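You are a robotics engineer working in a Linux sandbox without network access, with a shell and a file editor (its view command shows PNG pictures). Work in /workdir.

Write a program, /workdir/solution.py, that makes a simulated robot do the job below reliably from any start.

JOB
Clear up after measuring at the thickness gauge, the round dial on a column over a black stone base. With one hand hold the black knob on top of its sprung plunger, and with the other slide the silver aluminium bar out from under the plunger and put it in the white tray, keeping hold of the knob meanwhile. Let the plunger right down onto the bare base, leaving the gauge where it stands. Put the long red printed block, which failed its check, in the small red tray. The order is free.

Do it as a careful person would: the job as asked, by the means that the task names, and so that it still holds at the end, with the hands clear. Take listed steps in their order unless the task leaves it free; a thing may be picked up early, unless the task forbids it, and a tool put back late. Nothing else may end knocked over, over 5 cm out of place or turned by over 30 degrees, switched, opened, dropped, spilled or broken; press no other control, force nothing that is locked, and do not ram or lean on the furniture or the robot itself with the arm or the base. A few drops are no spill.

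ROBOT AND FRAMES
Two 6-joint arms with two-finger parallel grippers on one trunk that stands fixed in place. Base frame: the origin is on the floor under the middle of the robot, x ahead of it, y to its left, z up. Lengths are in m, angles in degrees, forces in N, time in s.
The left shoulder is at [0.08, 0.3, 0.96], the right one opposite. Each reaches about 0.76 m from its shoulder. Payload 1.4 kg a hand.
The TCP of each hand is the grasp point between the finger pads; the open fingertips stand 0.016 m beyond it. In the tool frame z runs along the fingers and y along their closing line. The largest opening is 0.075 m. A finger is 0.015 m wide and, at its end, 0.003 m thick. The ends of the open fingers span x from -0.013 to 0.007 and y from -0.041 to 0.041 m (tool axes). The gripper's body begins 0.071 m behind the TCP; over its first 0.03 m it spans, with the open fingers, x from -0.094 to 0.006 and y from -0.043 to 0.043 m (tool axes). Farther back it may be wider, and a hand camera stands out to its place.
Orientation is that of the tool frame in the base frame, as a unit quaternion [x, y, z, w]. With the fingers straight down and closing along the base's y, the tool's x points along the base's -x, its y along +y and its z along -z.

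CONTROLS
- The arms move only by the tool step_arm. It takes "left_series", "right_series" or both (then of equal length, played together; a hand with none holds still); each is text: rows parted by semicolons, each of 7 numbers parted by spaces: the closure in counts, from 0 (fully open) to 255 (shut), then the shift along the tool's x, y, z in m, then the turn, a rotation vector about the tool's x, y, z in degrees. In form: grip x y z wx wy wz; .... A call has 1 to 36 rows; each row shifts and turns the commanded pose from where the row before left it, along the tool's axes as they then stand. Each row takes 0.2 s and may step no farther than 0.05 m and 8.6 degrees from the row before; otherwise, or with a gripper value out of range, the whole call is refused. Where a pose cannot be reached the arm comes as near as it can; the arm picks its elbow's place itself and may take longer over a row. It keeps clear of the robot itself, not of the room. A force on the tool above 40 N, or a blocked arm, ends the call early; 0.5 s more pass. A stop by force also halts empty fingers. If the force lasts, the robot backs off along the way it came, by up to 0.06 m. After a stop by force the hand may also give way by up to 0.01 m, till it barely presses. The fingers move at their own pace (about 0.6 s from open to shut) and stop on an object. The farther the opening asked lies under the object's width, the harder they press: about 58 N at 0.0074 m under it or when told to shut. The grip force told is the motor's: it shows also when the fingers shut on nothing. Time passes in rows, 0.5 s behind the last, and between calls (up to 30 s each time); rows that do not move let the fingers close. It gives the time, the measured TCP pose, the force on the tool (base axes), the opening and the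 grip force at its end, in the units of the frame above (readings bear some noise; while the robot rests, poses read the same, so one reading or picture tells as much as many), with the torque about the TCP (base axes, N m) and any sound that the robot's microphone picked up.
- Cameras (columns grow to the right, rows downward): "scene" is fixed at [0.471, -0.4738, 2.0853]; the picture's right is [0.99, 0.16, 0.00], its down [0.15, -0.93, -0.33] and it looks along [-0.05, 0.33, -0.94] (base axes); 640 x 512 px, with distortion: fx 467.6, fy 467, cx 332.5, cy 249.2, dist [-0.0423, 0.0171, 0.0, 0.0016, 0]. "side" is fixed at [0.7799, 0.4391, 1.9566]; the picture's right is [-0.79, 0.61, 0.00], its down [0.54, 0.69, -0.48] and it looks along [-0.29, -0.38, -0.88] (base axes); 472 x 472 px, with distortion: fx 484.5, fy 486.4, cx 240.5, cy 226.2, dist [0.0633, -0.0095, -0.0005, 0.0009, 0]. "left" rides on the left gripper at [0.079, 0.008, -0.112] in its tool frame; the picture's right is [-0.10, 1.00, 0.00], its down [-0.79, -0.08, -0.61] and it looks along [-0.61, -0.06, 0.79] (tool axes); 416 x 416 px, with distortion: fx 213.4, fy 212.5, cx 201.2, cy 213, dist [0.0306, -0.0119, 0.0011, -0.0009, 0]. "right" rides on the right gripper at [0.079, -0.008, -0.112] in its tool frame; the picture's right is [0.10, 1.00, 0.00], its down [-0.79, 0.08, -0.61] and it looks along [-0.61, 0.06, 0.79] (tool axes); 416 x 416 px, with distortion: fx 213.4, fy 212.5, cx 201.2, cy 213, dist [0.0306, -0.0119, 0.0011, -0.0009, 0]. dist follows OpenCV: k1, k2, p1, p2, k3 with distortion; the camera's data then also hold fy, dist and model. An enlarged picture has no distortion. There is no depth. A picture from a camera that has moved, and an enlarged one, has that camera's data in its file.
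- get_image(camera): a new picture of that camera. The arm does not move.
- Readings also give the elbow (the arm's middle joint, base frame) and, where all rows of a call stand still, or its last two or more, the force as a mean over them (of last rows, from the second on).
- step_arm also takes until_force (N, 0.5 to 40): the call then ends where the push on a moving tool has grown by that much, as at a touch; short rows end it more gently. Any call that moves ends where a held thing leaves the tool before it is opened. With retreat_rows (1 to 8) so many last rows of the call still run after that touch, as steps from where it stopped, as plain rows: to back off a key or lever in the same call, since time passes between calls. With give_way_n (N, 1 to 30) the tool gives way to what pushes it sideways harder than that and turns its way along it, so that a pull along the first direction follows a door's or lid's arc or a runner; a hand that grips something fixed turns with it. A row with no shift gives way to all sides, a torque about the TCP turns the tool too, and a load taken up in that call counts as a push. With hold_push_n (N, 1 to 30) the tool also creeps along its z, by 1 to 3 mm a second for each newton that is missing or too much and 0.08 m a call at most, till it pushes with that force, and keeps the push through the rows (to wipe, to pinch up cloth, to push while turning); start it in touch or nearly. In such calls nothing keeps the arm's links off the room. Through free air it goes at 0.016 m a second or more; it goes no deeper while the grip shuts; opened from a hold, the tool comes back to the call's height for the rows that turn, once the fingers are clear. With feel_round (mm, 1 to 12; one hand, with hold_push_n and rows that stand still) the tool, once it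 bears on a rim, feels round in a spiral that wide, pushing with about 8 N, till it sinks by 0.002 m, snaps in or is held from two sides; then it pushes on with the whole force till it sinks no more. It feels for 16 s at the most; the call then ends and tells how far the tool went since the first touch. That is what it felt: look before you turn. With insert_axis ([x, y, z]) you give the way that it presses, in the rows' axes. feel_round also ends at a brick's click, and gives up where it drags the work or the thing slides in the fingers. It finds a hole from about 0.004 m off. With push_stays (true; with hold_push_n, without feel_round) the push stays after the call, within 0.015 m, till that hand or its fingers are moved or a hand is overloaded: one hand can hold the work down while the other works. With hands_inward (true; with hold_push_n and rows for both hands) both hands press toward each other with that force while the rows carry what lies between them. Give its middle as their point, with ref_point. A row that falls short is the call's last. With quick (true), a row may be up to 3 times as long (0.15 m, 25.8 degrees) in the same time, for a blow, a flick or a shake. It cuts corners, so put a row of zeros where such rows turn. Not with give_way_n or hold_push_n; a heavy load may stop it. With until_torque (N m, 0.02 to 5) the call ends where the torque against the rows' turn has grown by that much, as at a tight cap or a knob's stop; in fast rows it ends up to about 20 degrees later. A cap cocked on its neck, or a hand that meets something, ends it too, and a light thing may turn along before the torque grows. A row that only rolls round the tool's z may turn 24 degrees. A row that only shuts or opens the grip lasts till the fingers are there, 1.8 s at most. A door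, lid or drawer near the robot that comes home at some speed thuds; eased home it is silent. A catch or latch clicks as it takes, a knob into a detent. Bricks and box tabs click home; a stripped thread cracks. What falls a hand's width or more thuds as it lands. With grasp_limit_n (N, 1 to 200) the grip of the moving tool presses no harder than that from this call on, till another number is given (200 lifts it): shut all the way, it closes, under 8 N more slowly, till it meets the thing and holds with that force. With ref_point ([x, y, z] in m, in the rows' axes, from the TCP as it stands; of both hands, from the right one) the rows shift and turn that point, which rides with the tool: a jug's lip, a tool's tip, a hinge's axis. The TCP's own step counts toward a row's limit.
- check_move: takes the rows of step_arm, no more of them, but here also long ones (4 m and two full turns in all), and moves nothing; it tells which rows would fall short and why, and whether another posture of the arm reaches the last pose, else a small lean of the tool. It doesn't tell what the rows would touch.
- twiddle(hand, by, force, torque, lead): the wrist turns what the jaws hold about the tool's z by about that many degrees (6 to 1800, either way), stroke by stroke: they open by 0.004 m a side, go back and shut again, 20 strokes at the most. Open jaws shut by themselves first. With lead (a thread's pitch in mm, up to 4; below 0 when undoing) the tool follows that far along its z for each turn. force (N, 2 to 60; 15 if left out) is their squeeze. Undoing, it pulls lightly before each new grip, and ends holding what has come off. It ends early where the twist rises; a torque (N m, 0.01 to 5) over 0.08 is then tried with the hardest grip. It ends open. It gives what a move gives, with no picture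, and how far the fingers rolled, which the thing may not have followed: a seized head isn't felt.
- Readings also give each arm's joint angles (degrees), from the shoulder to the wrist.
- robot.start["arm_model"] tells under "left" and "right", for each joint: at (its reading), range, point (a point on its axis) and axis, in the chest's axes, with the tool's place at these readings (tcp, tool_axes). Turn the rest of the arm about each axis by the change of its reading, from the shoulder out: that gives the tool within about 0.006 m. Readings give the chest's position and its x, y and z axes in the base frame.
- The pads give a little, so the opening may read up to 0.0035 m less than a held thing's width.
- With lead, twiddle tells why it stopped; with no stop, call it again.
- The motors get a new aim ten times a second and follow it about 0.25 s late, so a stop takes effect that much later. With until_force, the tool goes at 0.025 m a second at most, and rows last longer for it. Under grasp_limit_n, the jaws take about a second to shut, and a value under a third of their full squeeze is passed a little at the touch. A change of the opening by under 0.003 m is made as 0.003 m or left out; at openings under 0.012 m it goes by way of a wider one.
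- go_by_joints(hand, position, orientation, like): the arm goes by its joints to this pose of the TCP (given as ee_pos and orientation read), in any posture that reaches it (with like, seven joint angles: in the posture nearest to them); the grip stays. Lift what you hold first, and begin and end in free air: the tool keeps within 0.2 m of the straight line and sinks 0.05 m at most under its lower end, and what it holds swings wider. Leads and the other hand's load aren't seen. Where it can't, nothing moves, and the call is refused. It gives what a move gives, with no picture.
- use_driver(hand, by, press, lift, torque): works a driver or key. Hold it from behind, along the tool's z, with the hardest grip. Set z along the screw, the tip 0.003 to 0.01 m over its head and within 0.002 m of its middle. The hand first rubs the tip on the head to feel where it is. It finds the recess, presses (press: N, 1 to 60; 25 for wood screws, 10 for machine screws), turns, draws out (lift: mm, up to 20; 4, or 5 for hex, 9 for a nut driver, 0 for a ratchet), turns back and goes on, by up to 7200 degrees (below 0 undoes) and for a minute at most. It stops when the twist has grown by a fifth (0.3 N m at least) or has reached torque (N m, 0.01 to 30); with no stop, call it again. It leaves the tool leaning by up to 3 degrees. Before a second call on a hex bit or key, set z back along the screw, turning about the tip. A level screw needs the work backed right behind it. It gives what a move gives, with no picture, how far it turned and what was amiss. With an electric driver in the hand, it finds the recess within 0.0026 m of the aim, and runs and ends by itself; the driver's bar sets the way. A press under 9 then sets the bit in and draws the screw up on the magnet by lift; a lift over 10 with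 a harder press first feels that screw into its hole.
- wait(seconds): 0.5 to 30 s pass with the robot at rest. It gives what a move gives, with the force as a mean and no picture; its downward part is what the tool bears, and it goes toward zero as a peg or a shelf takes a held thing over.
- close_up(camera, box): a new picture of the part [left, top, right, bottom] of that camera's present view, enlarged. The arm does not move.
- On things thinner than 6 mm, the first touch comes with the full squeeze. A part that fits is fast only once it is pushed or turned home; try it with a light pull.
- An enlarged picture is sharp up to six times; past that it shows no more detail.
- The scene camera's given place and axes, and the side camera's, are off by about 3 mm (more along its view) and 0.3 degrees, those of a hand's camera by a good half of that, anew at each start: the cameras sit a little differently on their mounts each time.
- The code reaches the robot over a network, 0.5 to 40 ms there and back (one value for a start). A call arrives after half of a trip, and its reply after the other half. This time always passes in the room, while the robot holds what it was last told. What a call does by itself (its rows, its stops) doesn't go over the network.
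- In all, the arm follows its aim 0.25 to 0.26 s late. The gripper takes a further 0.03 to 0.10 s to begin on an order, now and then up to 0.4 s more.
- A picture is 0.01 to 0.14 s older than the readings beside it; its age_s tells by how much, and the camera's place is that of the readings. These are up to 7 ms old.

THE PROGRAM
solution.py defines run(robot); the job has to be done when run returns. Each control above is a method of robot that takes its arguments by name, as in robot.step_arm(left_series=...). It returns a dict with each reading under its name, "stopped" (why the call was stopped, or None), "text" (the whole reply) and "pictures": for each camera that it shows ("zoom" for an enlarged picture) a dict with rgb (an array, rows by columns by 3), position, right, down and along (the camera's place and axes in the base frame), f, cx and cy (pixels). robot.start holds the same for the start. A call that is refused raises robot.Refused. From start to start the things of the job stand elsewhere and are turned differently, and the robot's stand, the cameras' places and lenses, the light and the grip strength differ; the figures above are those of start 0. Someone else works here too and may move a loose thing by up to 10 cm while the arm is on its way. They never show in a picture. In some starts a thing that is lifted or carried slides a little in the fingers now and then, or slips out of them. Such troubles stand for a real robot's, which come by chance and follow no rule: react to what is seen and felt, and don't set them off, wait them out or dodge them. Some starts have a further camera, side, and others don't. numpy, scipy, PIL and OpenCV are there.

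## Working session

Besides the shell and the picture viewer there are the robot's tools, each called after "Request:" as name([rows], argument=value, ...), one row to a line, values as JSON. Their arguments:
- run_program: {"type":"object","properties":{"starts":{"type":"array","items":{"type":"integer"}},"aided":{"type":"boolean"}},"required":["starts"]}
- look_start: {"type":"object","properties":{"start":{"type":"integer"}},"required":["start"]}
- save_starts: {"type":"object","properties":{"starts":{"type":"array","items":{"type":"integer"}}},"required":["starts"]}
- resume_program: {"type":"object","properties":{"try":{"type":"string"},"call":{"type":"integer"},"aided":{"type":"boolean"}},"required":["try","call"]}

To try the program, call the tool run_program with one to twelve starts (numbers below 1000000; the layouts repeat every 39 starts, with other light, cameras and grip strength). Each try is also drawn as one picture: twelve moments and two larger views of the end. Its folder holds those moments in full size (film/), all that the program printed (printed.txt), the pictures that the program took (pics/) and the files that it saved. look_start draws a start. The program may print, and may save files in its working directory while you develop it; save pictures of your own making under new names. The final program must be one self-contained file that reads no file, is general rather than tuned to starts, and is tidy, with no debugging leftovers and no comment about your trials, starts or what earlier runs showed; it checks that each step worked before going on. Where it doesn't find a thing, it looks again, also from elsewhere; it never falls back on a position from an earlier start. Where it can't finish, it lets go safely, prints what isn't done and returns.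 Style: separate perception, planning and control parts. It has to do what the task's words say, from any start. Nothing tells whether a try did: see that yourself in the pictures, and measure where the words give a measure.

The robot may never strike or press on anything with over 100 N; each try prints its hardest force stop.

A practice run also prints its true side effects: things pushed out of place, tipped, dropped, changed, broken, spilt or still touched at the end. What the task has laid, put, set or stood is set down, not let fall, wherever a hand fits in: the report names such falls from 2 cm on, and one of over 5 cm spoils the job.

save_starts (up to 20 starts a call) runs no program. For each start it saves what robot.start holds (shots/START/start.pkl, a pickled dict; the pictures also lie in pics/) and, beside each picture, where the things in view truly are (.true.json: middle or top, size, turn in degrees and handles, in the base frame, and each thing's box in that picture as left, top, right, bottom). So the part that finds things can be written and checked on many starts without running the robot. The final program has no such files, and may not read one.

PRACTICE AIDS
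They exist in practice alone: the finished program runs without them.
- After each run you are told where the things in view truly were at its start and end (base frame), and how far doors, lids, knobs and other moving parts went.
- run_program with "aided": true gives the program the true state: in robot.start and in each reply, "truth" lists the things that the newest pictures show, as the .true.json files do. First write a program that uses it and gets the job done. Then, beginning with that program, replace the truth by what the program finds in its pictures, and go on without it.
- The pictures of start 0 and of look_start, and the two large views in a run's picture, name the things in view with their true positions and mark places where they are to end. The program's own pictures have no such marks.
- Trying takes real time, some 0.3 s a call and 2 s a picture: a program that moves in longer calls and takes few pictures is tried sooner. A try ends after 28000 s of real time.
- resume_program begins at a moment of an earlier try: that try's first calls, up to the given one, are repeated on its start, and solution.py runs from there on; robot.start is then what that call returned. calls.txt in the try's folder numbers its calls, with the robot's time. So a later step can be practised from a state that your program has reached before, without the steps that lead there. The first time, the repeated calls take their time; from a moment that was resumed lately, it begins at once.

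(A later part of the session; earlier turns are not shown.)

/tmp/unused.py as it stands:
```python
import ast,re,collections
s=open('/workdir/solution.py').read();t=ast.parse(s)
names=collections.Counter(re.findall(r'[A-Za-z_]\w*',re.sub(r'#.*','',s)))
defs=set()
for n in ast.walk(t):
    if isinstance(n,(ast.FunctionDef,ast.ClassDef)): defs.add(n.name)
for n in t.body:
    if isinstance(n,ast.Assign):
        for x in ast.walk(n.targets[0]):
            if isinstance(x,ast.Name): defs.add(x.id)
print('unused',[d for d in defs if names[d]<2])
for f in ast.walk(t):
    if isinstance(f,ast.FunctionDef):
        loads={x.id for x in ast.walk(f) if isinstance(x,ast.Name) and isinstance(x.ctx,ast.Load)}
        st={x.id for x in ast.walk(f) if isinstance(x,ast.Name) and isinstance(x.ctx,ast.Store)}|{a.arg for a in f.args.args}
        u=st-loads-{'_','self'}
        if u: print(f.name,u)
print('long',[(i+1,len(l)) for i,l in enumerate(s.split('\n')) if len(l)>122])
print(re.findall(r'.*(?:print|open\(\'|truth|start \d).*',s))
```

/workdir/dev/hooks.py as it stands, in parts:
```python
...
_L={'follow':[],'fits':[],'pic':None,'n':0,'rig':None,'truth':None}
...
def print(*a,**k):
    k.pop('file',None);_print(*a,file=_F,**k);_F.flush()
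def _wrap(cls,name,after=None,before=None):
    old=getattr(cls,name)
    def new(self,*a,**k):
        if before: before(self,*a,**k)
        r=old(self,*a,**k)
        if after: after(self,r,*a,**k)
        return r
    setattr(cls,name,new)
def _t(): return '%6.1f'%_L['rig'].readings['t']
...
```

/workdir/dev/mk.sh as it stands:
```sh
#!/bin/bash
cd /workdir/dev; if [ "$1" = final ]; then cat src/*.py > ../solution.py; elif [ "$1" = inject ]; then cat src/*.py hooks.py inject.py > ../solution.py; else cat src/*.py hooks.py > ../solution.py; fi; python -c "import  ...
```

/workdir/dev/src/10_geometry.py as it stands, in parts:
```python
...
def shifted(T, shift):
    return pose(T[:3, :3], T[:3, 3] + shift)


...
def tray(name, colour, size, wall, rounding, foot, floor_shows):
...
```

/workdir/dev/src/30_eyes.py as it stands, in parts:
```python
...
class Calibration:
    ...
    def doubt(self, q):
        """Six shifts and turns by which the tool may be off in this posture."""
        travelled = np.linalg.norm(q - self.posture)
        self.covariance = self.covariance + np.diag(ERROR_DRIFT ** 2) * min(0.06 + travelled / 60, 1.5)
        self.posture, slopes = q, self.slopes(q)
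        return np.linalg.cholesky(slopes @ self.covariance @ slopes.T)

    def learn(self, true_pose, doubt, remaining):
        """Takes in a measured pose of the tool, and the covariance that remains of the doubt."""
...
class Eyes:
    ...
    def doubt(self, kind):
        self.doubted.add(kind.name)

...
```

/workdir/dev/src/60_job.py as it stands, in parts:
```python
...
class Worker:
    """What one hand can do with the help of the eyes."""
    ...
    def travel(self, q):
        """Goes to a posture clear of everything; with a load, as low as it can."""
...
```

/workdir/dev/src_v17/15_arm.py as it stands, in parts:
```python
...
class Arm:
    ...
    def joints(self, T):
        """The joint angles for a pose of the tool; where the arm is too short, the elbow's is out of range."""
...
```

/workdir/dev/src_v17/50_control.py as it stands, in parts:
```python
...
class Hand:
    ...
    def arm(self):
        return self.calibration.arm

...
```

```bash
cd /workdir/dev; cp inject.py inject_moved.py; cat > inject.py <<'E'


# ---------------- dev fault injection: the calibration is led astray
_inj={}
def _spoil(w,key):
    if key not in _inj:
        _inj[key]=1;c=w.hand.calibration
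        rng=np.random.default_rng(int(_L['rig'].robot.start['pictures']['scene']['rgb'][::50,::50].sum())+len(_inj))
        a=rng.uniform(0,6.28);d=c.doubt(w.hand.joints)
        c.learn(shifted(w.hand.pose,0.04*np.array([np.cos(a),np.sin(a),0])),d,0.02*np.eye(6));print(_t(),'INJECT',key);_print(_t(),'inject',key)
_rd=Worker.reach_down
def _reach(self,grasp,*scene):
    _spoil(self,'pick');return _rd(self,grasp,*scene)
Worker.reach_down=_reach
_co=Worker.carry_over
def _carry(self,tray,T):
    if tray.name=='white tray':
        self.travel(self.hand.arm.joints(T));_spoil(self,'lay')
    return _co(self,tray,T)
Worker.carry_over=_carry
_wrap(Calibration,'unlearn',lambda s,r:(print(_t(),'UNLEARN'),_print(_t(),'unlearn')))
E
./mk.sh inject
```

```text
2678 ../solution.py
```

Request:
run_program(starts=[535,508,512,521], aided=true)

```text
start 535: the program ran to its end; ended at 206 s after 184 calls; force stops 0; side effects: none; picture: runs/025_start535/film.png
truly, at the start (base frame, m): thickness gauge lifting knob middle [0.497, -0.02, 1.087], slid to 0.0195 (shut 0.0, open 0.04); profile offcut middle [0.502, -0.01, 0.91], turned -90.0 degrees; flake tray middle [0.579, 0.306, 0.88], turned -98.0 degrees; rough printed block middle [0.549, -0.224, 0.872], turned -166.0 degrees; red parts tray middle [0.611, -0.419, 0.873], turned -96.0 degrees; thickness gauge middle [0.53, -0.02, 0.975], turned -90.0 degrees; thickness gauge zero button middle [0.48, -0.02, 1.003], slid to -0.0 (shut 0.0, open 0.003); assembly bench prints drawer middle [0.646, -0.47, 0.745], slid to 0.0 (shut 0.0, open 0.33); thickness gauge power switch middle [0.56, -0.02, 1.037], turned to -12.0 degrees (shut -12.0, open 12.0); assembly bench fittings drawer middle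 [0.646, 0.08, 0.745], slid to 0.0 (shut 0.0, open 0.33); printed gear middle [0.76, 0.27, 0.869], turned -90.0 degrees; printed knob middle [0.75, -0.17, 0.871], turned -90.0 degrees; ribbon roll middle [0.78, -0.34, 0.881], turned -90.0 degrees; ribbon roll middle [0.78, -0.25, 0.881], turned -90.0 degrees; printed housing middle [0.78, 0.36, 0.869], turned -90.0 degrees; battery cell middle [0.765, -0.46, 0.869], turned -90.0 degrees
truly, at the end (base frame, m): thickness gauge lifting knob middle [0.497, -0.02, 1.067], slid to -0.0 (shut 0.0, open 0.04); profile offcut middle [0.581, 0.306, 0.874], turned 25.0 degrees; flake tray middle [0.579, 0.306, 0.88], turned -98.0 degrees; rough printed block middle [0.612, -0.42, 0.876], turned 177.0 degrees; red parts tray middle [0.611, -0.419, 0.873], turned -96.0 degrees; thickness gauge zero button middle [0.48, -0.02, 1.003], slid to -0.0 (shut 0.0, open 0.003); thickness gauge middle [0.53, -0.02, 0.975], turned -90.0 degrees; thickness gauge power switch middle [0.56, -0.02, 1.037], turned to -12.0 degrees (shut -12.0, open 12.0); assembly bench prints drawer middle [0.646, -0.47, 0.745], slid to 0.0 (shut 0.0, open 0.33); printed gear middle [0.76, 0.27, 0.869], turned -90.0 degrees
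truly, parts that move: thickness gauge lifting knob slides from 0 (shut) to 40 (open) mm: 19.5 at the start, -0 to 34.2 on the way, -0 at the end; thickness gauge zero button slides from 0 (shut) to 3 (open) mm: -0 at the start, -0 to -0 on the way, -0 at the end; assembly bench prints drawer slides from 0 (shut) to 330 (open) mm: 0 at the start, 0 to 0 on the way, 0 at the end; thickness gauge power switch turns from -12 (shut) to 12 (open) degrees: -12 at the start, -12 to -12 on the way, -12 at the end; assembly bench fittings drawer slides from 0 (shut) to 330 (open) mm: 0 at the start, 0 to 0 on the way, 0 at the end; cell tester cradle spring contact slides from 0 (shut) to 5 (open) mm: -0 at the start, -0 to -0 on the way, -0 at the end; second printed roller bearing slides from 0 (shut) to 6 (open) mm: 0 at the start, 0 to 0 on the way, 0 at the end; first printed roller bearing slides from 0 (shut) to 6 (open) mm: 0 at the start, 0 to 0 on the way, 0 at the end
  19.6 inject pick
 156.2 inject lay

start 508: the program ran to its end; ended at 344 s after 264 calls; force stops 0; side effects: none; picture: runs/025_start508/film.png
truly, at the start (base frame, m): thickness gauge lifting knob middle [0.547, 0.03, 1.087], slid to 0.0195 (shut 0.0, open 0.04); profile offcut middle [0.552, 0.04, 0.91], turned -90.0 degrees; flake tray middle [0.576, 0.287, 0.88], turned 107.0 degrees; rough printed block middle [0.62, -0.092, 0.872], turned -135.0 degrees; red parts tray middle [0.727, -0.277, 0.873], turned -67.0 degrees; thickness gauge zero button middle [0.53, 0.03, 1.003], slid to -0.0 (shut 0.0, open 0.003); thickness gauge middle [0.58, 0.03, 0.975], turned -90.0 degrees; assembly bench prints drawer middle [0.696, -0.42, 0.745], slid to 0.0 (shut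 0.0, open 0.33); assembly bench fittings drawer middle [0.696, 0.13, 0.745], slid to 0.0 (shut 0.0, open 0.33); thickness gauge power switch middle [0.61, 0.03, 1.037], turned to -12.0 degrees (shut -12.0, open 12.0); printed gear middle [0.81, 0.32, 0.869], turned -90.0 degrees; battery cell middle [0.815, -0.41, 0.869], turned -90.0 degrees; ribbon roll middle [0.83, -0.29, 0.881], turned -90.0 degrees; printed knob middle [0.8, -0.12, 0.871], turned -90.0 degrees; ribbon roll middle [0.83, -0.2, 0.881], turned -90.0 degrees; printed housing middle [0.83, 0.41, 0.869], turned -90.0 degrees
truly, at the end (base frame, m): thickness gauge lifting knob middle [0.547, 0.03, 1.067], slid to -0.0 (shut 0.0, open 0.04); profile offcut middle [0.577, 0.289, 0.874], turned -19.0 degrees; flake tray middle [0.576, 0.287, 0.88], turned 107.0 degrees; rough printed block middle [0.724, -0.279, 0.876], turned -156.0 degrees; red parts tray middle [0.727, -0.277, 0.873], turned -67.0 degrees; thickness gauge zero button middle [0.531, 0.03, 1.003], slid to -0.0 (shut 0.0, open 0.003); thickness gauge middle [0.58, 0.03, 0.975], turned -90.0 degrees; thickness gauge power switch middle [0.61, 0.03, 1.037], turned to -12.0 degrees (shut -12.0, open 12.0)
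truly, parts that move: thickness gauge lifting knob slides from 0 (shut) to 40 (open) mm: 19.5 at the start, 0 to 32 on the way, -0 at the end; thickness gauge zero button slides from 0 (shut) to 3 (open) mm: -0 at the start, -0 to -0 on the way, -0 at the end; assembly bench prints drawer slides from 0 (shut) to 330 (open) mm: 0 at the start, 0 to 0 on the way, 0 at the end; assembly bench fittings drawer slides from 0 (shut) to 330 (open) mm: 0 at the start, 0 to 0 on the way, 0 at the end; thickness gauge power switch turns from -12 (shut) to 12 (open) degrees: -12 at the start, -12 to -12 on the way, -12 at the end; cell tester cradle spring contact slides from 0 (shut) to 5 (open) mm: -0 at the start, -0 to -0 on the way, -0 at the end; tag printer print button slides from 0 (shut) to 3 (open) mm: -0 at the start, -0 to -0 on the way, -0 at the end; second printed roller bearing slides from 0 (shut) to 6 (open) mm: 0 at the start, 0 to 0 on the way, 0 at the end
  23.4 the block is not where it was
  66.7 inject pick
  68.7 the right arm does not reach that far
 287.9 inject lay
 292.9 the white tray is not where it was
 299.0 unlearn

start 512: the program ran to its end; ended at 260 s after 182 calls; force stops 0; side effects: none; picture: runs/025_start512/film.png
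truly, at the start (base frame, m): thickness gauge lifting knob middle [0.497, 0.08, 1.087], slid to 0.0195 (shut 0.0, open 0.04); profile offcut middle [0.502, 0.09, 0.91], turned -90.0 degrees; flake tray middle [0.563, 0.304, 0.88], turned 153.0 degrees; rough printed block middle [0.566, -0.276, 0.872], turned 180.0 degrees; red parts tray middle [0.483, -0.324, 0.873], turned 174.0 degrees; thickness gauge middle [0.53, 0.08, 0.975], turned -90.0 degrees; thickness gauge zero button middle [0.48, 0.08, 1.003], slid to -0.0 (shut 0.0, open 0.003); assembly bench prints drawer middle [0.646, -0.37, 0.745], slid to 0.0 (shut 0.0, open 0.33); assembly bench fittings drawer middle [0.646, 0.18, 0.745], slid to 0.0 (shut 0.0, open 0.33); thickness gauge power switch middle [0.56, 0.08, 1.037], turned to -12.0 degrees (shut -12.0, open 12.0); printed gear middle [0.76, 0.37, 0.869], turned -90.0 degrees; battery cell middle [0.765, -0.36, 0.869], turned -90.0 degrees; ribbon roll middle [0.78, -0.24, 0.881], turned -90.0 degrees; first printed roller bearing middle [0.79, 0.28, 0.879], slid to 0.0 (shut 0.0, open 0.006); printed roller middle [0.79, 0.28, 0.868], turned -90.0 degrees; battery cell middle [0.765, -0.45, 0.869], turned -90.0 degrees
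truly, at the end (base frame, m): thickness gauge lifting knob middle [0.497, 0.08, 1.067], slid to -0.0 (shut 0.0, open 0.04); profile offcut middle [0.568, 0.304, 0.874], turned 30.0 degrees; flake tray middle [0.563, 0.304, 0.88], turned 153.0 degrees; rough printed block middle [0.506, -0.365, 0.876], turned 84.0 degrees; red parts tray middle [0.506, -0.37, 0.873], turned 174.0 degrees; thickness gauge zero button middle [0.48, 0.08, 1.003], slid to -0.0 (shut 0.0, open 0.003); thickness gauge middle [0.53, 0.08, 0.975], turned -90.0 degrees; thickness gauge power switch middle [0.56, 0.08, 1.037], turned to -12.0 degrees (shut -12.0, open 12.0); assembly bench prints drawer middle [0.646, -0.37, 0.745], slid to 0.0 (shut 0.0, open 0.33); assembly bench fittings drawer middle [0.646, 0.18, 0.745], slid to 0.0 (shut 0.0, open 0.33); printed gear middle [0.76, 0.37, 0.869], turned -90.0 degrees
truly, parts that move: thickness gauge lifting knob slides from 0 (shut) to 40 (open) mm: 19.5 at the start, -0 to 35.4 on the way, -0 at the end; thickness gauge zero button slides from 0 (shut) to 3 (open) mm: -0 at the start, -0 to -0 on the way, -0 at the end; assembly bench prints drawer slides from 0 (shut) to 330 (open) mm: 0 at the start, 0 to 0 on the way, 0 at the end; assembly bench fittings drawer slides from 0 (shut) to 330 (open) mm: 0 at the start, 0 to 0 on the way, 0 at the end; thickness gauge power switch turns from -12 (shut) to 12 (open) degrees: -12 at the start, -12 to -12 on the way, -12 at the end; first printed roller bearing slides from 0 (shut) to 6 (open) mm: 0 at the start, 0 to 0 on the way, 0 at the end; second printed roller bearing slides from 0 (shut) to 6 (open) mm: 0 at the start, 0 to 0 on the way, 0 at the end; third printed roller bearing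 slides from 0 (shut) to 6 (open) mm: 0 at the start, 0 to 0 on the way, 0 at the end
  21.4 inject pick
  31.4 the block is not where it was
  76.4 unlearn
 201.2 inject lay
 206.5 the white tray is not where it was
 216.4 unlearn

start 521: the program ran to its end; ended at 290 s after 206 calls; force stops 0; side effects: none; picture: runs/025_start521/film.png
truly, at the start (base frame, m): thickness gauge lifting knob middle [0.497, -0.02, 1.087], slid to 0.0195 (shut 0.0, open 0.04); profile offcut middle [0.502, -0.01, 0.91], turned -90.0 degrees; flake tray middle [0.525, 0.32, 0.88], turned 105.0 degrees; rough printed block middle [0.578, -0.208, 0.872], turned -82.0 degrees; red parts tray middle [0.56, -0.471, 0.873], turned 167.0 degrees; thickness gauge middle [0.53, -0.02, 0.975], turned -90.0 degrees; thickness gauge zero button middle [0.48, -0.02, 1.003], slid to -0.0 (shut 0.0, open 0.003); assembly bench prints drawer middle [0.646, -0.47, 0.745], slid to 0.0 (shut 0.0, open 0.33); thickness gauge power switch middle [0.56, -0.02, 1.037], turned to -12.0 degrees (shut -12.0, open 12.0); assembly bench fittings drawer middle [0.646, 0.08, 0.745], slid to 0.0 (shut 0.0, open 0.33); printed gear middle [0.76, 0.27, 0.869], turned -90.0 degrees; printed knob middle [0.75, -0.17, 0.871], turned -90.0 degrees; ribbon roll middle [0.78, -0.34, 0.881], turned -90.0 degrees; ribbon roll middle [0.78, -0.25, 0.881], turned -90.0 degrees; printed housing middle [0.78, 0.36, 0.869], turned -90.0 degrees; battery cell middle [0.765, -0.46, 0.869], turned -90.0 degrees
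truly, at the end (base frame, m): thickness gauge lifting knob middle [0.497, -0.02, 1.067], slid to -0.0 (shut 0.0, open 0.04); profile offcut middle [0.526, 0.32, 0.874], turned -21.0 degrees; flake tray middle [0.525, 0.32, 0.88], turned 105.0 degrees; rough printed block middle [0.567, -0.474, 0.876], turned -105.0 degrees; red parts tray middle [0.565, -0.472, 0.873], turned 165.0 degrees; thickness gauge zero button middle [0.48, -0.02, 1.003], slid to -0.0 (shut 0.0, open 0.003); thickness gauge middle [0.53, -0.02, 0.975], turned -90.0 degrees; thickness gauge power switch middle [0.56, -0.02, 1.037], turned to -12.0 degrees (shut -12.0, open 12.0); assembly bench prints drawer middle [0.646, -0.47, 0.745], slid to 0.0 (shut 0.0, open 0.33)
truly, parts that move: thickness gauge lifting knob slides from 0 (shut) to 40 (open) mm: 19.5 at the start, 0 to 33.1 on the way, -0 at the end; thickness gauge zero button slides from 0 (shut) to 3 (open) mm: -0 at the start, -0 to -0 on the way, -0 at the end; assembly bench prints drawer slides from 0 (shut) to 330 (open) mm: 0 at the start, 0 to 0 on the way, 0 at the end; thickness gauge power switch turns from -12 (shut) to 12 (open) degrees: -12 at the start, -12 to -12 on the way, -12 at the end; assembly bench fittings drawer slides from 0 (shut) to 330 (open) mm: 0 at the start, 0 to 0 on the way, 0 at the end; second printed roller bearing slides from 0 (shut) to 6 (open) mm: 0 at the start, 0 to 0 on the way, 0 at the end; first printed roller bearing slides from 0 (shut) to 6 (open) mm: 0 at the start, 0 to 0 on the way, 0 at the end; third printed roller bearing slides from 0 (shut) to 6 (open) mm: 0 at the start, 0 to 0 on the way, 0 at the end
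  22.8 the block is not where it was
  67.8 inject pick
  75.2 the block is not where it was
 215.7 inject lay
 220.2 the white tray is not where it was
 225.2 unlearn
```

```bash
cd /workdir/runs; grep -nE "red tray|SETBACK|INJECT|UNLEARN|slide|stop_over" 025_start512/log.txt | cut -c1-170 | head -50; echo; grep -nE "red tray|SETBACK|INJECT|UNLEARN|slide|stop_over" 024_start473/log.txt | cut -c1-170 | head -40
```

```text
4:   5.2   examine#1 scene red tray 0.70 [ 0.48  -0.318  0.873] -6 [0.7]
7:   5.2 put r block,red tray
12:   5.2 pick r block,red tray
13:   5.2 locate r red tray
14:   5.2   examine#9 scene red tray 0.70 [ 0.48  -0.318  0.873] -6 [0.7]
15:   5.2   examine#10 side red tray 0.67 [ 0.482 -0.325  0.873] -6 [0.67]
22:  21.4 INJECT pick
27:  31.4 SETBACK the block is not where it was
30:  34.1 put r block,red tray
34:  38.5   look#15 r red tray 0 [0.23] [236] corr [0. 0. 0.] [0. 0. 0.] own [-0.2 -0.  -0.1]
39:  38.5 pick r block,red tray
40:  38.5 locate r red tray
41:  38.5   examine#20 side red tray 0.67 [ 0.507 -0.373  0.873] -6 [0.67]
46:  76.4 UNLEARN
63:  92.8 lay r red tray
64:  92.8 carry_over r red tray
66:  98.2   look#25 r red tray 1 [0.67] [360] corr [-1.5  0.9 -1.8] [ 1.  -0.3 -0.2] own [0.2 0.1 0.1]
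67:  98.2 align r red tray
70: 100.1   look#26 r red tray 1 [0.65] [339] corr [-0.1 -0.1  0.1] [-0.   0.1  0.1] own [ 0.   0.  -0.1]
73: 105.0   look#27 r red tray 1 [0.67] [389] corr [-0.2 -1.6 -0.9] [-0.2  0.3 -0.2] own [-0.1  0.1  0.1]
76: 106.3   look#28 r red tray 1 [0.65] [432] corr [ 0.1  0.  -0.2] [-0.1  0.   0.1] own [-0.1 -0.  -0.1]
87: 114.7 rise_from r red tray
90: 117.5   look#29 r red tray 1 [0.64] [386] corr [ 1.1 -0.6  1.1] [-0.3 -0.3 -0.1] own [-0.3  0.1  0.3]
131: 167.7 slide_bar_out l 
158: 201.2 INJECT lay
164: 206.5 SETBACK the white tray is not where it was
174: 216.4 UNLEARN

4:   5.2   examine#1 scene red tray 0.55 [ 0.482 -0.322  0.873] -6 [0.55]
5:   5.2   examine#2 scene red tray 0.24 [ 0.573 -0.279  0.873] -89 [0.24]
6:   5.2   examine#3 scene red tray 0.57 [ 0.482 -0.321  0.873] -6 [0.57]
7:   5.2   examine#4 scene red tray 0.24 [ 0.495 -0.32   0.873] 84 [0.24]
8:   5.2   examine#5 scene red tray 0.23 [ 0.494 -0.336  0.873] -93 [0.23]
9:   5.2   examine#6 scene red tray 0.37 [ 0.489 -0.322  0.873] -6 [0.37]
10:   5.2   examine#7 scene red tray 0.54 [ 0.482 -0.322  0.873] -6 [0.54]
11:   5.2   examine#8 scene red tray 0.07 [ 0.464 -0.36   0.873] 52 [0.14]
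14:   5.2 put r block,red tray
19:   5.2 pick r block,red tray
20:   5.2 locate r red tray
21:   5.2   examine#16 scene red tray 0.55 [ 0.482 -0.322  0.873] -6 [0.55]
22:   5.2   examine#17 side red tray 0.68 [ 0.482 -0.328  0.873] -6 [0.68]
30:  23.8 INJECT block (array([ 0.0199, -0.0083,  0.    ]), 6.522377807082009)
48:  57.1 lay r red tray
49:  57.1 carry_over r red tray
51:  65.9   look#23 r red tray 0 [0.3] [245] corr [0. 0. 0.] [0. 0. 0.] own [ 0.6 -1.8  0.9]
53:  68.8   look#24 r red tray 0 [0.48] [236] corr [0. 0. 0.] [0. 0. 0.] own [ 0.8 -2.2  1.4]
54:  68.8 SETBACK the red tray is not where it was
57:  81.2 put r block,red tray
58:  81.2 locate r red tray
59:  83.2   examine#25 scene red tray 0.35 [ 0.518 -0.39   0.873] 83 [0.35]
60:  83.2   examine#26 side red tray 0.65 [ 0.504 -0.405  0.873] -7 [0.65]
61:  83.2 lay r red tray
62:  83.2 carry_over r red tray
64:  98.1   look#27 r red tray 1 [0.66] [203] corr [-14.3   6.4  -0.6] [ 0.7  2.  -1.4] own [ 1.  -0.7  1.6]
65:  98.1 align r red tray
68: 101.2   look#28 r red tray 1 [0.61] [318] corr [-0.7  0.3 -0.4] [ 0.2 -1.2  0.4] own [ 0.1 -0.  -0.2]
71: 108.8   look#29 r red tray 1 [0.63] [311] corr [ 0.1 -1.3  0.1] [-0.1 -0.4  0. ] own [-0.   0.6 -0.1]
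74: 116.4   look#30 r red tray 1 [0.64] [328] corr [-0.3  0.1 -0. ] [ 0.1 -0.2  0.1] own [ 0.2  0.  -0.1]
77: 124.0   look#31 r red tray 1 [0.63] [324] corr [ 0.  -0.1  0.2] [ 0.  -0.1  0. ] own [ 0.1  0.  -0.1]
80: 130.8   look#32 r red tray 1 [0.65] [319] corr [-0.2 -0.1  0.1] [-0.  -0.1 -0. ] own [0.2 0.1 0. ]
83: 138.4   look#33 r red tray 1 [0.65] [323] corr [ 0.   0.4 -0.2] [ 0.1 -0.   0.1] own [ 0.  -0.2 -0.1]
92: 144.2 rise_from r red tray
95: 147.1   look#34 r red tray 1 [0.7] [488] corr [-1.6 -0.7 -0.6] [-0.6  0.5  0. ] own [ 0.7 -0.2 -0.8]
139: 197.0 slide_bar_out l 
168: 224.8 INJECT white tray (array([0.0403, 0.0045, 0.    ]), -6.239148099044778)
175: 235.6 SETBACK the white tray is not where it was
```

```bash
cd /workdir/dev; ./mk.sh final; cp ../solution.py final_v18.py; cp -r src src_v18; python /tmp/unused.py; md5sum ../solution.py; grep -nE "open\(|pickle|truth|_L\[" ../solution.py | grep -v "hand.open\|def open" ; cat lay.py; ls ../shots | head -50 | tr '\n' ' '
```

```text
2545 ../solution.py
unused ['__getitem__']
own_edges {'eye'}
hides {'eye'}
own_edges {'eye'}
long []
['    """Whether the middle of a thing is over the footprint of another."""', '    """Poses on the bench at which the picture shows the thing\'s footprint at the given height."""', '            print(f"Not done: {what}, because {setback}.")']
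c98983fb863d3570180cd874dc99c374  ../solution.py
from dbg import *
L,R=Arm('left'),Arm('right')
def pr(A,t): 
    d=t.pose[:2,3]-A.root[:2];h=np.degrees(np.arctan2(d[1],d[0]));return 'r%.3f h%4.0f m%4.0f'%(np.linalg.norm(d),h,(yaw_of(t.pose)-h+90)%180-90)
for s in range(39):
    o=true_things(shot_truth(s));g=o['gauge'].pose;b=o['bar']
    end=b.at(shifted(b.pose,-0.06*b.pose[:3,0]))
    print('%2d'%s,'G %.3f %6.3f %3.0f'%(*g[:2,3],yaw_of(g)),'|knob R',pr(R,o['plunger'])[:6],'L',pr(L,o['plunger'])[:6],'|end L',pr(L,end),'|W',pr(L,o['white tray']),'|B',pr(R,o['block']),'|T',pr(R,o['red tray']))
0 1 10 11 12 13 14 15 16 17 18 19 2 20 21 22 23 24 25 26 27 28 29 3 30 31 32 33 34 35 36 37 38 4 5 6 7 8 9 
```

```bash
cd /workdir/dev; cat src/15_arm.py; sed -n 1,376p src/45_plans.py
```

```text
# ======================================================================================
# Geometry: the arms
# ======================================================================================

JOINT_LOW = np.array([-148, -88, 15, -88, 2, -118.0])          # the elbow's: just short of straight
JOINT_HIGH = np.array([173, 118, 175, 88, 178, 118.0])
UPPER_ARM, FOREARM, WRIST = np.array([0, 0, 0.264]), np.array([0.245, 0, 0.06]), np.array([0.074, 0, 0])
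SHOULDER_OFFSET = 0.02
WRIST_TO_TCP = np.array([0.044, 0, 0.1663])
LEVEL_TOOL = np.array([[0, 0, 1.0], [0, 1, 0], [-1, 0, 0]])    # fingers ahead, camera below
OPEN = 0.075
PAD = np.array([-0.002, 0, 0.008])                             # middle of the fingers' ends

# A finger's outline in the tool frame: x, z and its thickness there.
FINGER = 0.001 * np.array([(-9, 16, 3), (6, 16, 3), (7, 0, 5.5), (8, -10, 8), (9, -25, 15), (12, -42, 18),
                           (10, -70, 20), (-40, -70, 20), (-90, -70, 12), (-88, -55, 10), (-64, -45, 9),
                           (-44, -31, 7), (-31, -18, 5), (-16, 6, 4)])
# The rest of the hand as spheres in the tool frame: x, y, z and radius.
PALM = 0.001 * np.array([(x, y, -82, 12) for x in (-83, -50, -17) for y in (-40, -14, 14, 40)]
                        + [(-44, 0, z, 32) for z in (-112, -138, -166)] + [(-86, 0, -105, 17)])
CAMERA_STALK = 0.001 * np.array([(x, 0, -123, 12) for x in (0, 20, 40, 60)]
                                + [(90, y, -123, 16) for y in (-9, 9)])
# The open fingers as a hand's camera sees them.
SILHOUETTE = 0.001 * np.array([(4.9, 52, -25.6), (5.6, 45, -10.5), (5.7, 40.1, 15.8), (5.3, 37.7, 15.6),
                               (-5, 37.6, 15.6), (-15.9, 37.8, 4.4), (-32.7, 38.4, -18.1)])
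FINGERS = Thing("fingers", "black", (0, 0, 0), [Wire(SILHOUETTE * (1, side, 1)) for side in (-1, 1)])


def tool_rotation(heading, pitch, roll=0.0):
    """Fingers pointing along a compass heading, pitched down from the level, and rolled."""
    return turn(Z, heading) @ turn(Y, pitch) @ turn(X, roll) @ LEVEL_TOOL


def heading_and_pitch(T):
    """Of a tool whose fingers close along a level line."""
    ahead = np.cross(T[:3, 1], Z)
    return np.degrees([np.arctan2(ahead[1], ahead[0]), np.arctan2(-T[2, 2], T[:3, 2] @ ahead)])


def backed(T, distance):
    """A pose of such a tool moved level, against its heading."""
    return shifted(T, distance * np.cross(Z, T[:3, 1]))


def finger_points(outline, opening, side):
    """The inner and outer face of one finger in the tool frame."""
    x, z, thickness = outline.T
    return np.vstack([np.stack([x, side * (opening / 2 + out * thickness), z], 1) for out in (0, 1)])


def as_spheres(points):
    return np.pad(points, ((0, 0), (0, 1)))


def hand_spheres(opening, spacing=0.009, padding=0.0):
    """The hand in the tool frame; the padding goes round all of it but the fingers."""
    rim = np.vstack([np.linspace(a, b, int(np.hypot(*(b - a)[:2]) / spacing) + 1, endpoint=False)
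                     for a, b in zip(FINGER, np.roll(FINGER, -1, 0))])
    fingers = np.vstack([finger_points(rim, opening, side) for side in (-1, 1)])
    return np.vstack([as_spheres(fingers), np.vstack([PALM, CAMERA_STALK]) + (0, 0, 0, padding)])


def carried(T, spheres):
    return np.hstack([apply(T, spheres[:, :3]), spheres[:, 3:]])


class Arm:
    """Kinematics of one arm; joint angles are the six moving ones as read, in degrees. Its
    errors are the six joints' offsets, a shift of the whole arm and a turn of the tool."""

    def __init__(self, side, errors=np.zeros(12)):
        self.side, self.errors = side, errors
        self.mirror = -1 if side == "left" else 1
        self.root = np.array([0.06, -0.3 * self.mirror, 0.96]) + errors[6:9]
        self.skew = turn(errors[9:], 1)

    def links(self, q):
        """Shoulder, elbow, the wrist's two joints, the wrist motor's axis, and the tool's pose."""
        q = q + self.errors[:6]
        R = turn(Z, self.mirror * q[0])
        shoulder = self.root + SHOULDER_OFFSET * R[:, 0]
        elbow = shoulder + R @ turn(Y, q[1]) @ UPPER_ARM
        bend = elbow + R @ turn(Y, q[1] + q[2] - 90) @ FOREARM
        R = R @ turn(Y, q[1] + q[2] + q[3] - 90)
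        wrist = bend + R @ WRIST
        tool = R @ turn(Z, self.mirror * (90 - q[4])) @ turn(X, self.mirror * q[5]) @ LEVEL_TOOL
        return shoulder, elbow, bend, wrist, R[:, 2], pose(tool @ self.skew, wrist + tool @ WRIST_TO_TCP)

    def tool(self, q):
        return self.links(q)[-1]

    def joints(self, T):
        """The joint angles for a pose of the tool; where the arm is too short, the elbow's is out of range."""
        tool = T[:3, :3] @ self.skew.T
        wrist = T[:3, 3] - tool @ WRIST_TO_TCP - self.root
        heading = np.degrees(np.arctan2(wrist[1], wrist[0]))
        N = turn(Z, -heading) @ tool @ LEVEL_TOOL.T
        pitch, swing = np.arctan2(-N[2, 0], N[0, 0]), np.arcsin(np.clip(N[1, 0], -1, 1))
        out = np.hypot(*wrist[:2]) - SHOULDER_OFFSET - WRIST[0] * np.cos(pitch)
        up = wrist[2] + WRIST[0] * np.sin(pitch)
        a, b = np.linalg.norm(UPPER_ARM), np.linalg.norm(FOREARM)
        cosine = (out * out + up * up - a * a - b * b) / (2 * a * b)
        fold = np.arccos(np.clip(cosine, -1, 1)) - max(cosine - 1, 0)
        lean = np.arctan2(out, up) - np.arctan2(b * np.sin(fold), a + b * np.cos(fold))
        elbow = fold + np.arctan2(FOREARM[2], FOREARM[0])
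        q = np.degrees([0, lean, elbow, pitch - lean - elbow + np.pi / 2, np.pi / 2 - self.mirror * swing,
                        self.mirror * np.arctan2(-N[1, 2], N[1, 1])])
        q[0] = self.mirror * heading
        return q - self.errors[:6]

    def link_angles(self, q):
        """The angles at which the links truly stand while the motors read q."""
        return Arm(self.side).joints(self.tool(q))

    def nudged(self, q, goal, weights, steps):
        """Joint angles near q that bring the tool closer to a goal. The weights rate what it
        misses the goal by, the steps are changes of the joints that count as much."""
        def miss(angles):
            return weights @ np.concatenate(difference(self.tool(angles), goal))

        now = miss(q)
        slopes = np.array([(now - miss(q + 0.1 * step)) / 0.1 for step in np.diag(steps)]).T
        return q + steps * np.linalg.solve(slopes.T @ slopes + np.eye(6), slopes.T @ now)

    def heading_to(self, point):
        return np.degrees(np.arctan2(*(point - self.root)[1::-1]))

    def link_spheres(self, q):
        """Spheres round the arm from the shoulder to the wrist."""
        shoulder, elbow, bend, wrist, motor, _ = self.links(q)
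        centres = np.vstack([np.linspace(shoulder, elbow, 6), np.linspace(elbow, bend, 7)[1:],
                             (bend + wrist) / 2, wrist + 0.056 * motor])
        return np.hstack([centres, np.array([[0.045] * 4 + [0.055] * 4 + [0.042] * 4 + [0.042, 0.04]]).T])

    def spheres(self, q, hand):
        """Spheres round the whole arm; hand holds those of the hand, in the tool frame."""
        return np.vstack([carried(self.tool(q), hand), self.link_spheres(q)])


def joint_room(q):
    """Degrees left to the nearest end of a joint's range."""
    return -np.inf if q is None else min((q - JOINT_LOW).min(), (JOINT_HIGH - q).min())


# ======================================================================================
# Planning: where to look from, how to take hold and how to set down
# ======================================================================================

HOVER = 0.009                      # of fingers or load over what they are about to go down beside
GRIP_DEPTH = 0.013                 # of the fingertips under a thing's top
KNOB_LIFT = 0.012
HANDY, AWKWARD = 6.4, 8            # costs up to which a way of laying a thing down is planned, and kept
LET_GO, EASE_OFF = 0.005, 0.003    # how much wider than a thing the fingers open in a tray, and in a snug one
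SNUG = 0.004                       # play under which a thing goes into a tray nose first
PAD_SPAN = 0.027                   # length over which a slanting finger lies against a thing
PIVOT = 0.075                      # from the pads to the point about which the bar turns when they push its end aside
WALL_GAP = 0.028                   # opening of the fingers that go down round a wall
SKEWS = (0, -10, 10, -20, 20, -30, 30)         # by which the fingers may meet a thing and turn it
COMFORT = np.array([6, 6, 14, 6, 6, 6])        # degrees of room at which a joint costs 1

# tool: the tool's pose in the thing's frame.
Grasp = collections.namedtuple("Grasp", "tool width opening")
# entry, release: the load's poses in the tray's frame as it passes the rim and as it is let go.
# tolerance: what the hand may miss them by, along its heading and across it.
Berth = collections.namedtuple("Berth", "entry release tolerance snug")


def strain(q):
    """Cost of a posture; it grows toward the ends of the joints' ranges."""
    if joint_room(q) < 2.5:
        return np.inf
    return ((COMFORT / (q - JOINT_LOW)) ** 2 + (COMFORT.min() / (JOINT_HIGH - q)) ** 2).sum()


def strain_over(arm, T, shift):
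    """The greatest strain on motors or links in a pose and in that pose shifted."""
    return max(strain(model.joints(place)) for model in (arm, Arm(arm.side)) for place in (T, shifted(T, shift)))


def crowding(gap, least=0.002):
    return (0.004 / gap) ** 2 if gap > least else np.inf


def cheapest(options, extra, floor=0.0):
    """The best of (cost, option) pairs and its whole cost; extra(option) is the part of the
    cost that is slow to work out, and seldom under the floor."""
    best, least = None, np.inf
    for cost, option in sorted(options, key=lambda pair: pair[0]):
        if cost + floor >= least:
            break
        cost += extra(option)
        if cost < least:
            best, least = option, cost
    return best, least


def pinch(rotation, place, tips):
    """The tool with its pads over a place and its lowest fingertip at the given height."""
    lowest = (finger_points(FINGER[:2], 0, 1) @ rotation[2]).min()
    return pose(rotation, (*(place - rotation[:2] @ PAD), tips - lowest))


def viewpoint(arm, point, heading, pitch, space):
    """A posture with the fingers pointing at a point from a safe distance, about as given."""
    straight = (arm.heading_to(point) - heading + 180) % 360 - 180
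    options = []
    distances = (0.08, 0.1, 0.13, 0.16, 0.2)
    for back, share, steepness in itertools.product(distances, np.linspace(0, 1, 6), (0, -10, 10, -20)):
        rotation = tool_rotation(heading + share * straight, pitch + share * (50 - pitch) + steepness)
        T = pose(rotation, point - back * rotation[:, 2])
        options.append((strain_over(arm, T, 0.01 * Z) + 20 * back + share + abs(steepness) / 30, arm.joints(T)))
    hand = hand_spheres(OPEN)
    return cheapest(options, lambda q: crowding(space.clearance(arm, q, hand), 0.035))[0]


def gripped(thing, T, grasp):
    """A thing in the tool frame, once the fingers at T have shut on it and squared it up."""
    load = inverse(T) @ thing.pose
    across = load[:3, np.abs(load[1, :2]).argmax()]
    squaring = Rotation.align_vectors([Y], [across * np.sign(across[1])])[0].as_rotvec()
    load = swivel(PAD, 1, np.degrees(squaring)) @ load
    return thing.at(shifted(load, -apply(load @ grasp.tool, PAD)[1] * Y))


def skewed(tool, width, skew, room):
    """A grasp that meets a thing askew by some degrees, with some room beside the fingers."""
    span = width / np.cos(np.radians(skew)) + PAD_SPAN * abs(np.tan(np.radians(skew)))
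    return Grasp(swivel(apply(tool, PAD), skew) @ tool, width, min(span + room, OPEN))


def holds(thing, leaning=False):
    """Tool poses and widths for pinching a lying thing from above, at its middle or toward its
    nearer end. At the farthest reach the fingers take it by the very edge. Of a leaning thing
    they may take the farther end, and less of its height."""
    for heading, pitch in itertools.product((0, 90, 180, 270), range(30, 125, 5)):
        along, across = np.abs(thing.size[:2] @ turn(Z, heading)[:2, :2])
        offsets = [0, 0.27 * along] if along > across and (pitch < 60 or leaning) else [0]
        offsets += [-0.27 * along] if leaning else [along / 2 - 0.007] if pitch < 40 else []
        for offset, depth in itertools.product(offsets, (GRIP_DEPTH, 0.008)[:1 + leaning]) if across < OPEN else ():
            place = -offset * turn(Z, heading)[:2, 0]
            yield pinch(tool_rotation(heading, pitch), place, thing.size[2] - depth), across


def off_centre(thing, tool):
    """Cost of holding a thing away from its middle; it leaps where little of the pads is on it."""
    offset = np.abs(apply(tool, PAD)[:2])
    return 20 * offset.sum() + 5 * ((thing.size[:2] / 2 - offset).min() < 0.009)


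def approach(arm, thing, tool, width, space, skews=SKEWS):
    """The best grasp that leads to a hold, and its cost. That favours a square grasp with room
    beside the fingers, a steep hand and the thing's middle."""
    options = []
    for skew in skews if width < OPEN - 0.02 else (0,):
        for room in (0.026,) if skew else (0.012, 0.026):
            grasp = skewed(tool, width, skew, room)
            options.append((strain_over(arm, thing.pose @ grasp.tool, 0.04 * Z) + (skew / 15) ** 2
                            + 0.008 / (grasp.opening - width), grasp))

    def crowded(grasp):
        stages = [(0, grasp.opening)]
        stages += [] if thing.level else [(0.035, grasp.opening), (0, (grasp.opening + width) / 2), (0, width)]
        return crowding(min(space.clearance(arm, arm.joints(shifted(thing.pose @ grasp.tool, rise * Z)),
                                            hand_spheres(opening, 0.005, 0.004)) for rise, opening in stages))

    best, cost = cheapest(options, crowded)
    return best, cost + ((heading_and_pitch(tool)[1] - 65) / 45) ** 2 + off_centre(thing, tool)


def beds(kind, tray):
    """The ways in which a thing lies in the middle of a tray with play all round: (yaw, play)."""
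    yaws = np.arange(0, 360, 3)
    plays = np.array([(tray.size[:2] / 2 - TRAY_WALL - np.abs(turn(Z, yaw)[:2, :2]) @ kind.size[:2] / 2).min()
                      for yaw in yaws])
    return [(yaw, play) for yaw, play in zip(yaws, plays) if play > 0.62 * plays.max()]


def berths(load, tray):
    """Ways to lower the load, whose pose is that in the tool frame, to the floor of a tray. A snug
    fit is entered nose first and on a slant, so that the nose finds the wall."""
    by_ends = abs(load.pose[1, 0]) > 0.7
    for yaw, play in beds(load, tray):
        if play > SNUG:
            tilts, slant, tolerance = range(-20, 21, 5), 0, (min(play / 3, 0.003),) * 2
        elif by_ends:
            tilts, slant, tolerance = (0,), 0, (0.002, play / 3)
        else:
            tilts, slant, tolerance = (-12, 12), 1, (0.0017, 0.0013)
        for tilt in tilts:
            lying = load.at(pose(turn(Z, yaw) @ turn(Y, tilt)))
            nose = slant * np.sign(tilt) * turn(Z, yaw)[:, 0]
            centred = shifted(lying.pose, (*-lying.middle[:2], -lying.corners()[:, 2].min()))
            yield Berth(shifted(centred, tray.size[2] * Z - 0.0025 * nose),
                        shifted(centred, TRAY_FLOOR * Z + 0.007 * nose), tolerance, play <= SNUG)


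def placement(arm, load, width, tray, space, near=None):
    """The best berth in which the load is let go as low as the fingers can follow, and its cost."""
    to_tool, options = inverse(load.pose), []
    for berth in berths(load, tray):
        T = tray.pose @ berth.release @ to_tool
        way_in = difference(T, tray.pose @ berth.entry @ to_tool)[0] + 2 * HOVER * Z
        fall = load.at(berth.release).middle[2] - TRAY_FLOOR - load.size[2] / 2
        cost = (strain_over(arm, T, way_in) + fall / 0.008 + (0.0008 / min(berth.tolerance)) ** 2
                + (min(heading_and_pitch(T)[1] - 55, 0) / 30) ** 2)
        options.append((cost + (0 if near is None else apart(T, near)[1] / 15), berth))
    hand = hand_spheres(width + LET_GO, 0.003, 0.005)

    def rise(berth):
        spheres = carried(tray.pose @ berth.release @ to_tool, hand)
        return next((height for height in np.arange(0, 0.017, 0.001)
                     if space.gaps(spheres + (0, 0, height, 0)).min() > 0.0025), np.inf)

    def extra(berth):
        height = rise(berth)
        tail = load.at(berth.release).corners()[:, 2].max() - load.size[2] + height
        return height / 0.008 + (max(tail - tray.size[2] + 0.002, 0) / 0.002 if berth.snug else 0)

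    best, cost = cheapest(options, extra)
    return best and best._replace(release=shifted(best.release, rise(best) * Z)), cost


def free_spots(thing, space, origin):
    """Poses on the bench near the origin that keep a thing apart from all others."""
    beside = apply(inverse(space.bench), origin)[1]
    for x, y in itertools.product((0.06, 0.09, 0.13), beside + np.linspace(-0.25, 0.25, 11)):
        spot = space.bench @ pose(place=(x, y, 0))
        if all(other.distance(spot[None, :3, 3])[0] > thing.size[0] / 2 + 0.02 for other in space.things):
            yield from (spot @ pose(turn(Z, yaw)) for yaw in range(0, 360, 15))


def stopover(arm, load, tray, space, origin):
    """The tool's pose for setting its load down on the bench, near the origin, and its cost. If
    there is a tray, the load has to lie so that it can be taken anew in a way that serves for that."""
    suited = [(tool, width) for tool, width in (holds(load) if tray else ())
              if placement(arm, load.at(inverse(tool)), width, tray, space)[1] < HANDY]
    if tray and not suited:
        return None, np.inf
    hand = hand_spheres(OPEN, padding=0.004)
    leanings = {tilt: load.at(pose()).tipped(Y, tilt).pose @ inverse(load.pose) for tilt in (0, -8, 8, -16, 16)}
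    options = [(strain_over(arm, spot @ tool, 0.03 * Z) + 4 * np.linalg.norm(spot[:2, 3] - origin[:2]) + abs(tilt) / 4,
                (spot, spot @ tool)) for spot in free_spots(load, space, origin) for tilt, tool in leanings.items()]

    def extra(option):
        spot, T = option
        if space.clearance(arm, arm.joints(T), hand) < 0.003:
            return np.inf
        return min((approach(arm, load.at(spot), *hold, space, (0,))[1] for hold in suited), default=0)

    best, cost = cheapest(options, extra, 2.5)
    return best and best[1], cost


def grasps(arm, thing, space):
    """All ways of taking a lying thing: their cost, the grasp, and the thing in the tool frame."""
    for tool, width in holds(thing, not thing.level):
        grasp, cost = approach(arm, thing, tool, width, space)
        if grasp:
            yield cost, grasp, thing.at(inverse(tool))


def choose_grasp(arm, thing, tray, space, near=None):
    """The best grasp that also serves to lay the thing in the tray; failing that, the best one
    that serves for a stopover; or None."""
    options = [(cost + (0 if near is None else apart(thing.pose @ grasp.tool, near)[1] / 15), (grasp, load))
               for cost, grasp, load in grasps(arm, thing, space)]

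    def direct(option):
        cost = placement(arm, option[1], option[0].width, tray, space)[1]
        return cost if cost < HANDY else np.inf

    best, least = cheapest(options, direct)
    for cost, (grasp, load) in sorted(options, key=lambda pair: pair[0])[:3]:
        if least > cost + AWKWARD and stopover(arm, load, tray, space, thing.middle)[1] < np.inf:
            return grasp
    return best and best[0]


def knob_grasp(arm, plunger, space):
    """The tool's pose for holding the knob, in the plunger's frame, and its cost."""
    knob = apply(plunger.pose, KNOB_HEIGHT * Z)
    options = []
    for swing, pitch in itertools.product((0, -15, 15, -30, 30), (15, 5, 25, -5)):
        rotation = tool_rotation(arm.heading_to(knob) + swing, pitch)
        T = pose(rotation, knob - rotation @ (PAD / 2))
        options.append((max(strain_over(arm, T, KNOB_LIFT * Z), strain_over(arm, T, -BAR.size[2] * Z))
                        + abs(swing) / 60 + abs(pitch - 15) / 60, T))
    hand = hand_spheres(OPEN)
    best, cost = cheapest(options, lambda T: crowding(space.clearance(arm, arm.joints(T), hand) / 4))
    return (None if best is None else inverse(plunger.pose) @ best), cost


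def last_rest(bar, gauge, way):
    """The shift that draws the bar this way as far as the gauge's base still bears it, or None
    if it is about there."""
    bounds = gauge.size[:2] / 2 - 0.012
    wanted = apply(inverse(gauge.pose), bar.middle + 0.1 * way)
    shift = apply(gauge.pose, (*np.clip(wanted[:2], -bounds, bounds), wanted[2])) - bar.middle
    return shift if np.linalg.norm(shift) > 0.012 else None


def swept(arm, bar, T):
    """The tool's pose and the bar, once open fingers that meet its end askew have swung aside and
    turned it into line with them."""
    along = bar.pose[:3, 0] * np.sign(bar.pose[:3, 0] @ T[:3, 2])
    pivot, aside = apply(T, PAD) + PIVOT * along, PIVOT * along @ T[:3, 1]
    if abs(aside) < 0.01:
        return T, bar
    T = swivel(arm.root, np.degrees(aside / np.linalg.norm(pivot - arm.root))) @ T
    return T, bar.at(swivel(pivot, -np.degrees(np.arcsin(along @ T[:3, 1]))) @ bar.pose)


def end_grasp(arm, bar, gauge, space):
    """A grasp of the bar from its nearer end, and its cost. Where the arm cannot line up with the
    bar, it is askew. The grasp that is kept for the tray is as far in as there is room for."""
    end = np.sign((arm.root - bar.middle) @ bar.pose[:3, 0])
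    heading = 90 + 90 * end
    swing = np.clip((arm.heading_to(bar.middle) - yaw_of(bar.pose) - heading + 180) % 360 - 180, -42, 42)
    care = 1.0 if (bar.middle - gauge.middle) @ bar.pose[:3, 0] * end > 0.025 else 0.3
    options = []
    for pitch, inset, share in itertools.product(range(8, 52, 2), np.arange(0.012, 0.05, 0.004), (0, 0.4, 0.7, 0.85, 1)):
        tool = pinch(tool_rotation(heading, pitch), np.array([end * (bar.size[0] / 2 - inset), 0]), 0.005)
        grasp = skewed(tool, bar.size[1], share * swing, 0.02)
        T = bar.pose @ grasp.tool
        poise = 25 * (0.05 - inset) + min((pitch - 39) ** 2 / 64, abs(pitch - 39) / 8)
        options.append((strain_over(arm, T, 0.05 * np.cross(Z, T[:3, 1])) + 8 * share + care * poise, grasp))

    def extra(grasp):
        T, hand = bar.pose @ grasp.tool, hand_spheres(grasp.opening, 0.005)
        beside = (hand[:, 3] == 0) & (apply(grasp.tool, hand[:, :3])[:, 2] < bar.size[2])
        gaps = [space.gaps(carried(backed(place, way), hand[~beside])).min()
                for place in (T, swept(arm, bar, T)[0]) for way in (0, 0.03, 0.06)]
        return 4 * crowding(min(gaps)) + crowding(space.clearance(arm, arm.joints(T), hand)) / 10

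    return cheapest(options, extra)


def extraction(arm, bar, gauge, space):
    """The cost of taking the bar off the gauge, its last grasp, and the bar in the tool frame."""
    total = 0.0
    for _ in range(2):
        grasp, cost = end_grasp(arm, bar, gauge, space)
        if grasp is None:
            return np.inf, None, None
        T, bar = swept(arm, bar, bar.pose @ grasp.tool)
        load, total = gripped(bar, T, grasp), total + cost
        shift = last_rest(load.at(T @ load.pose), gauge, np.cross(Z, T[:3, 1]))
        if shift is None:
            break
        bar = load.at(shifted(T, shift) @ load.pose)
    return total, grasp, load


# ======================================================================================
# Planning: sliding a tray within reach
# ======================================================================================

def in_place(T, home):
    """Whether a tray has gone so little from its place that it may be left there."""
    distance, angle = apart(T, home)
    return distance < 0.042 and angle < 25


def wall_holds(tray):
    """Tool poses for pinching a wall of a tray from above, some way in from its nearer end, with
    their costs."""
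    bites = ((0.024, 0.007), (0.028, 0.007), (0.036, 0.012))
    for heading, side in itertools.product((0, 90, 180, 270), (-1, 1)):
        rotation = turn(Z, heading)[:2, :2]
        along, across = np.abs(tray.size[:2] @ rotation) / 2
        for pitch, (inset, depth) in itertools.product(range(27, 90, 6), bites):
            place = rotation @ (inset - along, side * (across - TRAY_WALL / 2))
            tool = pinch(tool_rotation(heading, pitch), place, tray.size[2] - depth)
            yield 0.014 / depth + ((pitch - 65) / 45) ** 2, tool


def wall_grasp(arm, tray, goal, space):
    """The best grasp of a wall for sliding a tray to the goal, and its cost."""
    options, hand, crowded = [], hand_spheres(WALL_GAP, 0.003, 0.003), space.including(tray)
    for cost, tool in wall_holds(tray):
        cost += strain_over(arm, goal @ tool, 0.03 * Z)
        for skew in (0, -15, 15, -30, 30) if cost < np.inf else ():
            first = swivel(apply(tool, PAD), skew) @ tool
            options.append((cost + strain_over(arm, tray.pose @ first, 0.03 * Z) + (skew / 25) ** 2, (first, tool)))

    def extra(option):
        first, last = arm.joints(tray.pose @ option[0]), arm.joints(goal @ option[1])
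        return crowding(crowded.clearance(arm, first, hand)) + crowding(space.clearance(arm, last, hand))

    best, cost = cheapest(options, extra)
    return best and Grasp(best[0], TRAY_WALL, WALL_GAP), cost


def slides_freely(tray, goal, space):
    """Whether a tray stays on the bench and apart from other things on its way to the goal."""
    rim = along_outline(*tray.size[:2] / 2, 0.005, 0.01, 0.01)[:, :3]

    def room(T):
        points = apply(T, rim)
        return min(apply(inverse(space.bench), points)[:, 0].min(),
                   *(thing.distance(points).min() for thing in space.things))

    least = min(room(tray.pose), 0.01) - 0.001
    return all(room(between(tray.pose, goal, share)) > least for share in (0.25, 0.5, 0.75, 1))


def tray_places(arm, tray, home, loads, space):
    """Poses near its home in which a tray serves for one of the loads, as grasps() gives them,
    with their costs. A tray that its load fills has to stay in place: it could not be slid back."""
    snug = beds(loads[0][2], tray)[0][1] < SNUG
    for distance, bearing, spin in itertools.product((0.02, 0.035, 0.08, 0.11, 0.14), (0, -25, 25), range(-44, 45, 11)):
        way = -turn(Z, arm.heading_to(home[:3, 3]) + bearing)[:, 0]
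        T = shifted(swivel(home[:3, 3], spin) @ home, distance * way)
        if (in_place(T, home) or not snug) and slides_freely(tray, T, space):
            there = space.including(tray.at(T))
            laying = [(cost, placement(arm, load, grasp.width, tray.at(T), there)[1]) for cost, grasp, load in loads]
            cost = min((sum(pair) for pair in laying if pair[1] < HANDY), default=np.inf)
            yield cost + 3 * distance + abs(spin) / 200 + 3 * (not in_place(T, home)), T
```

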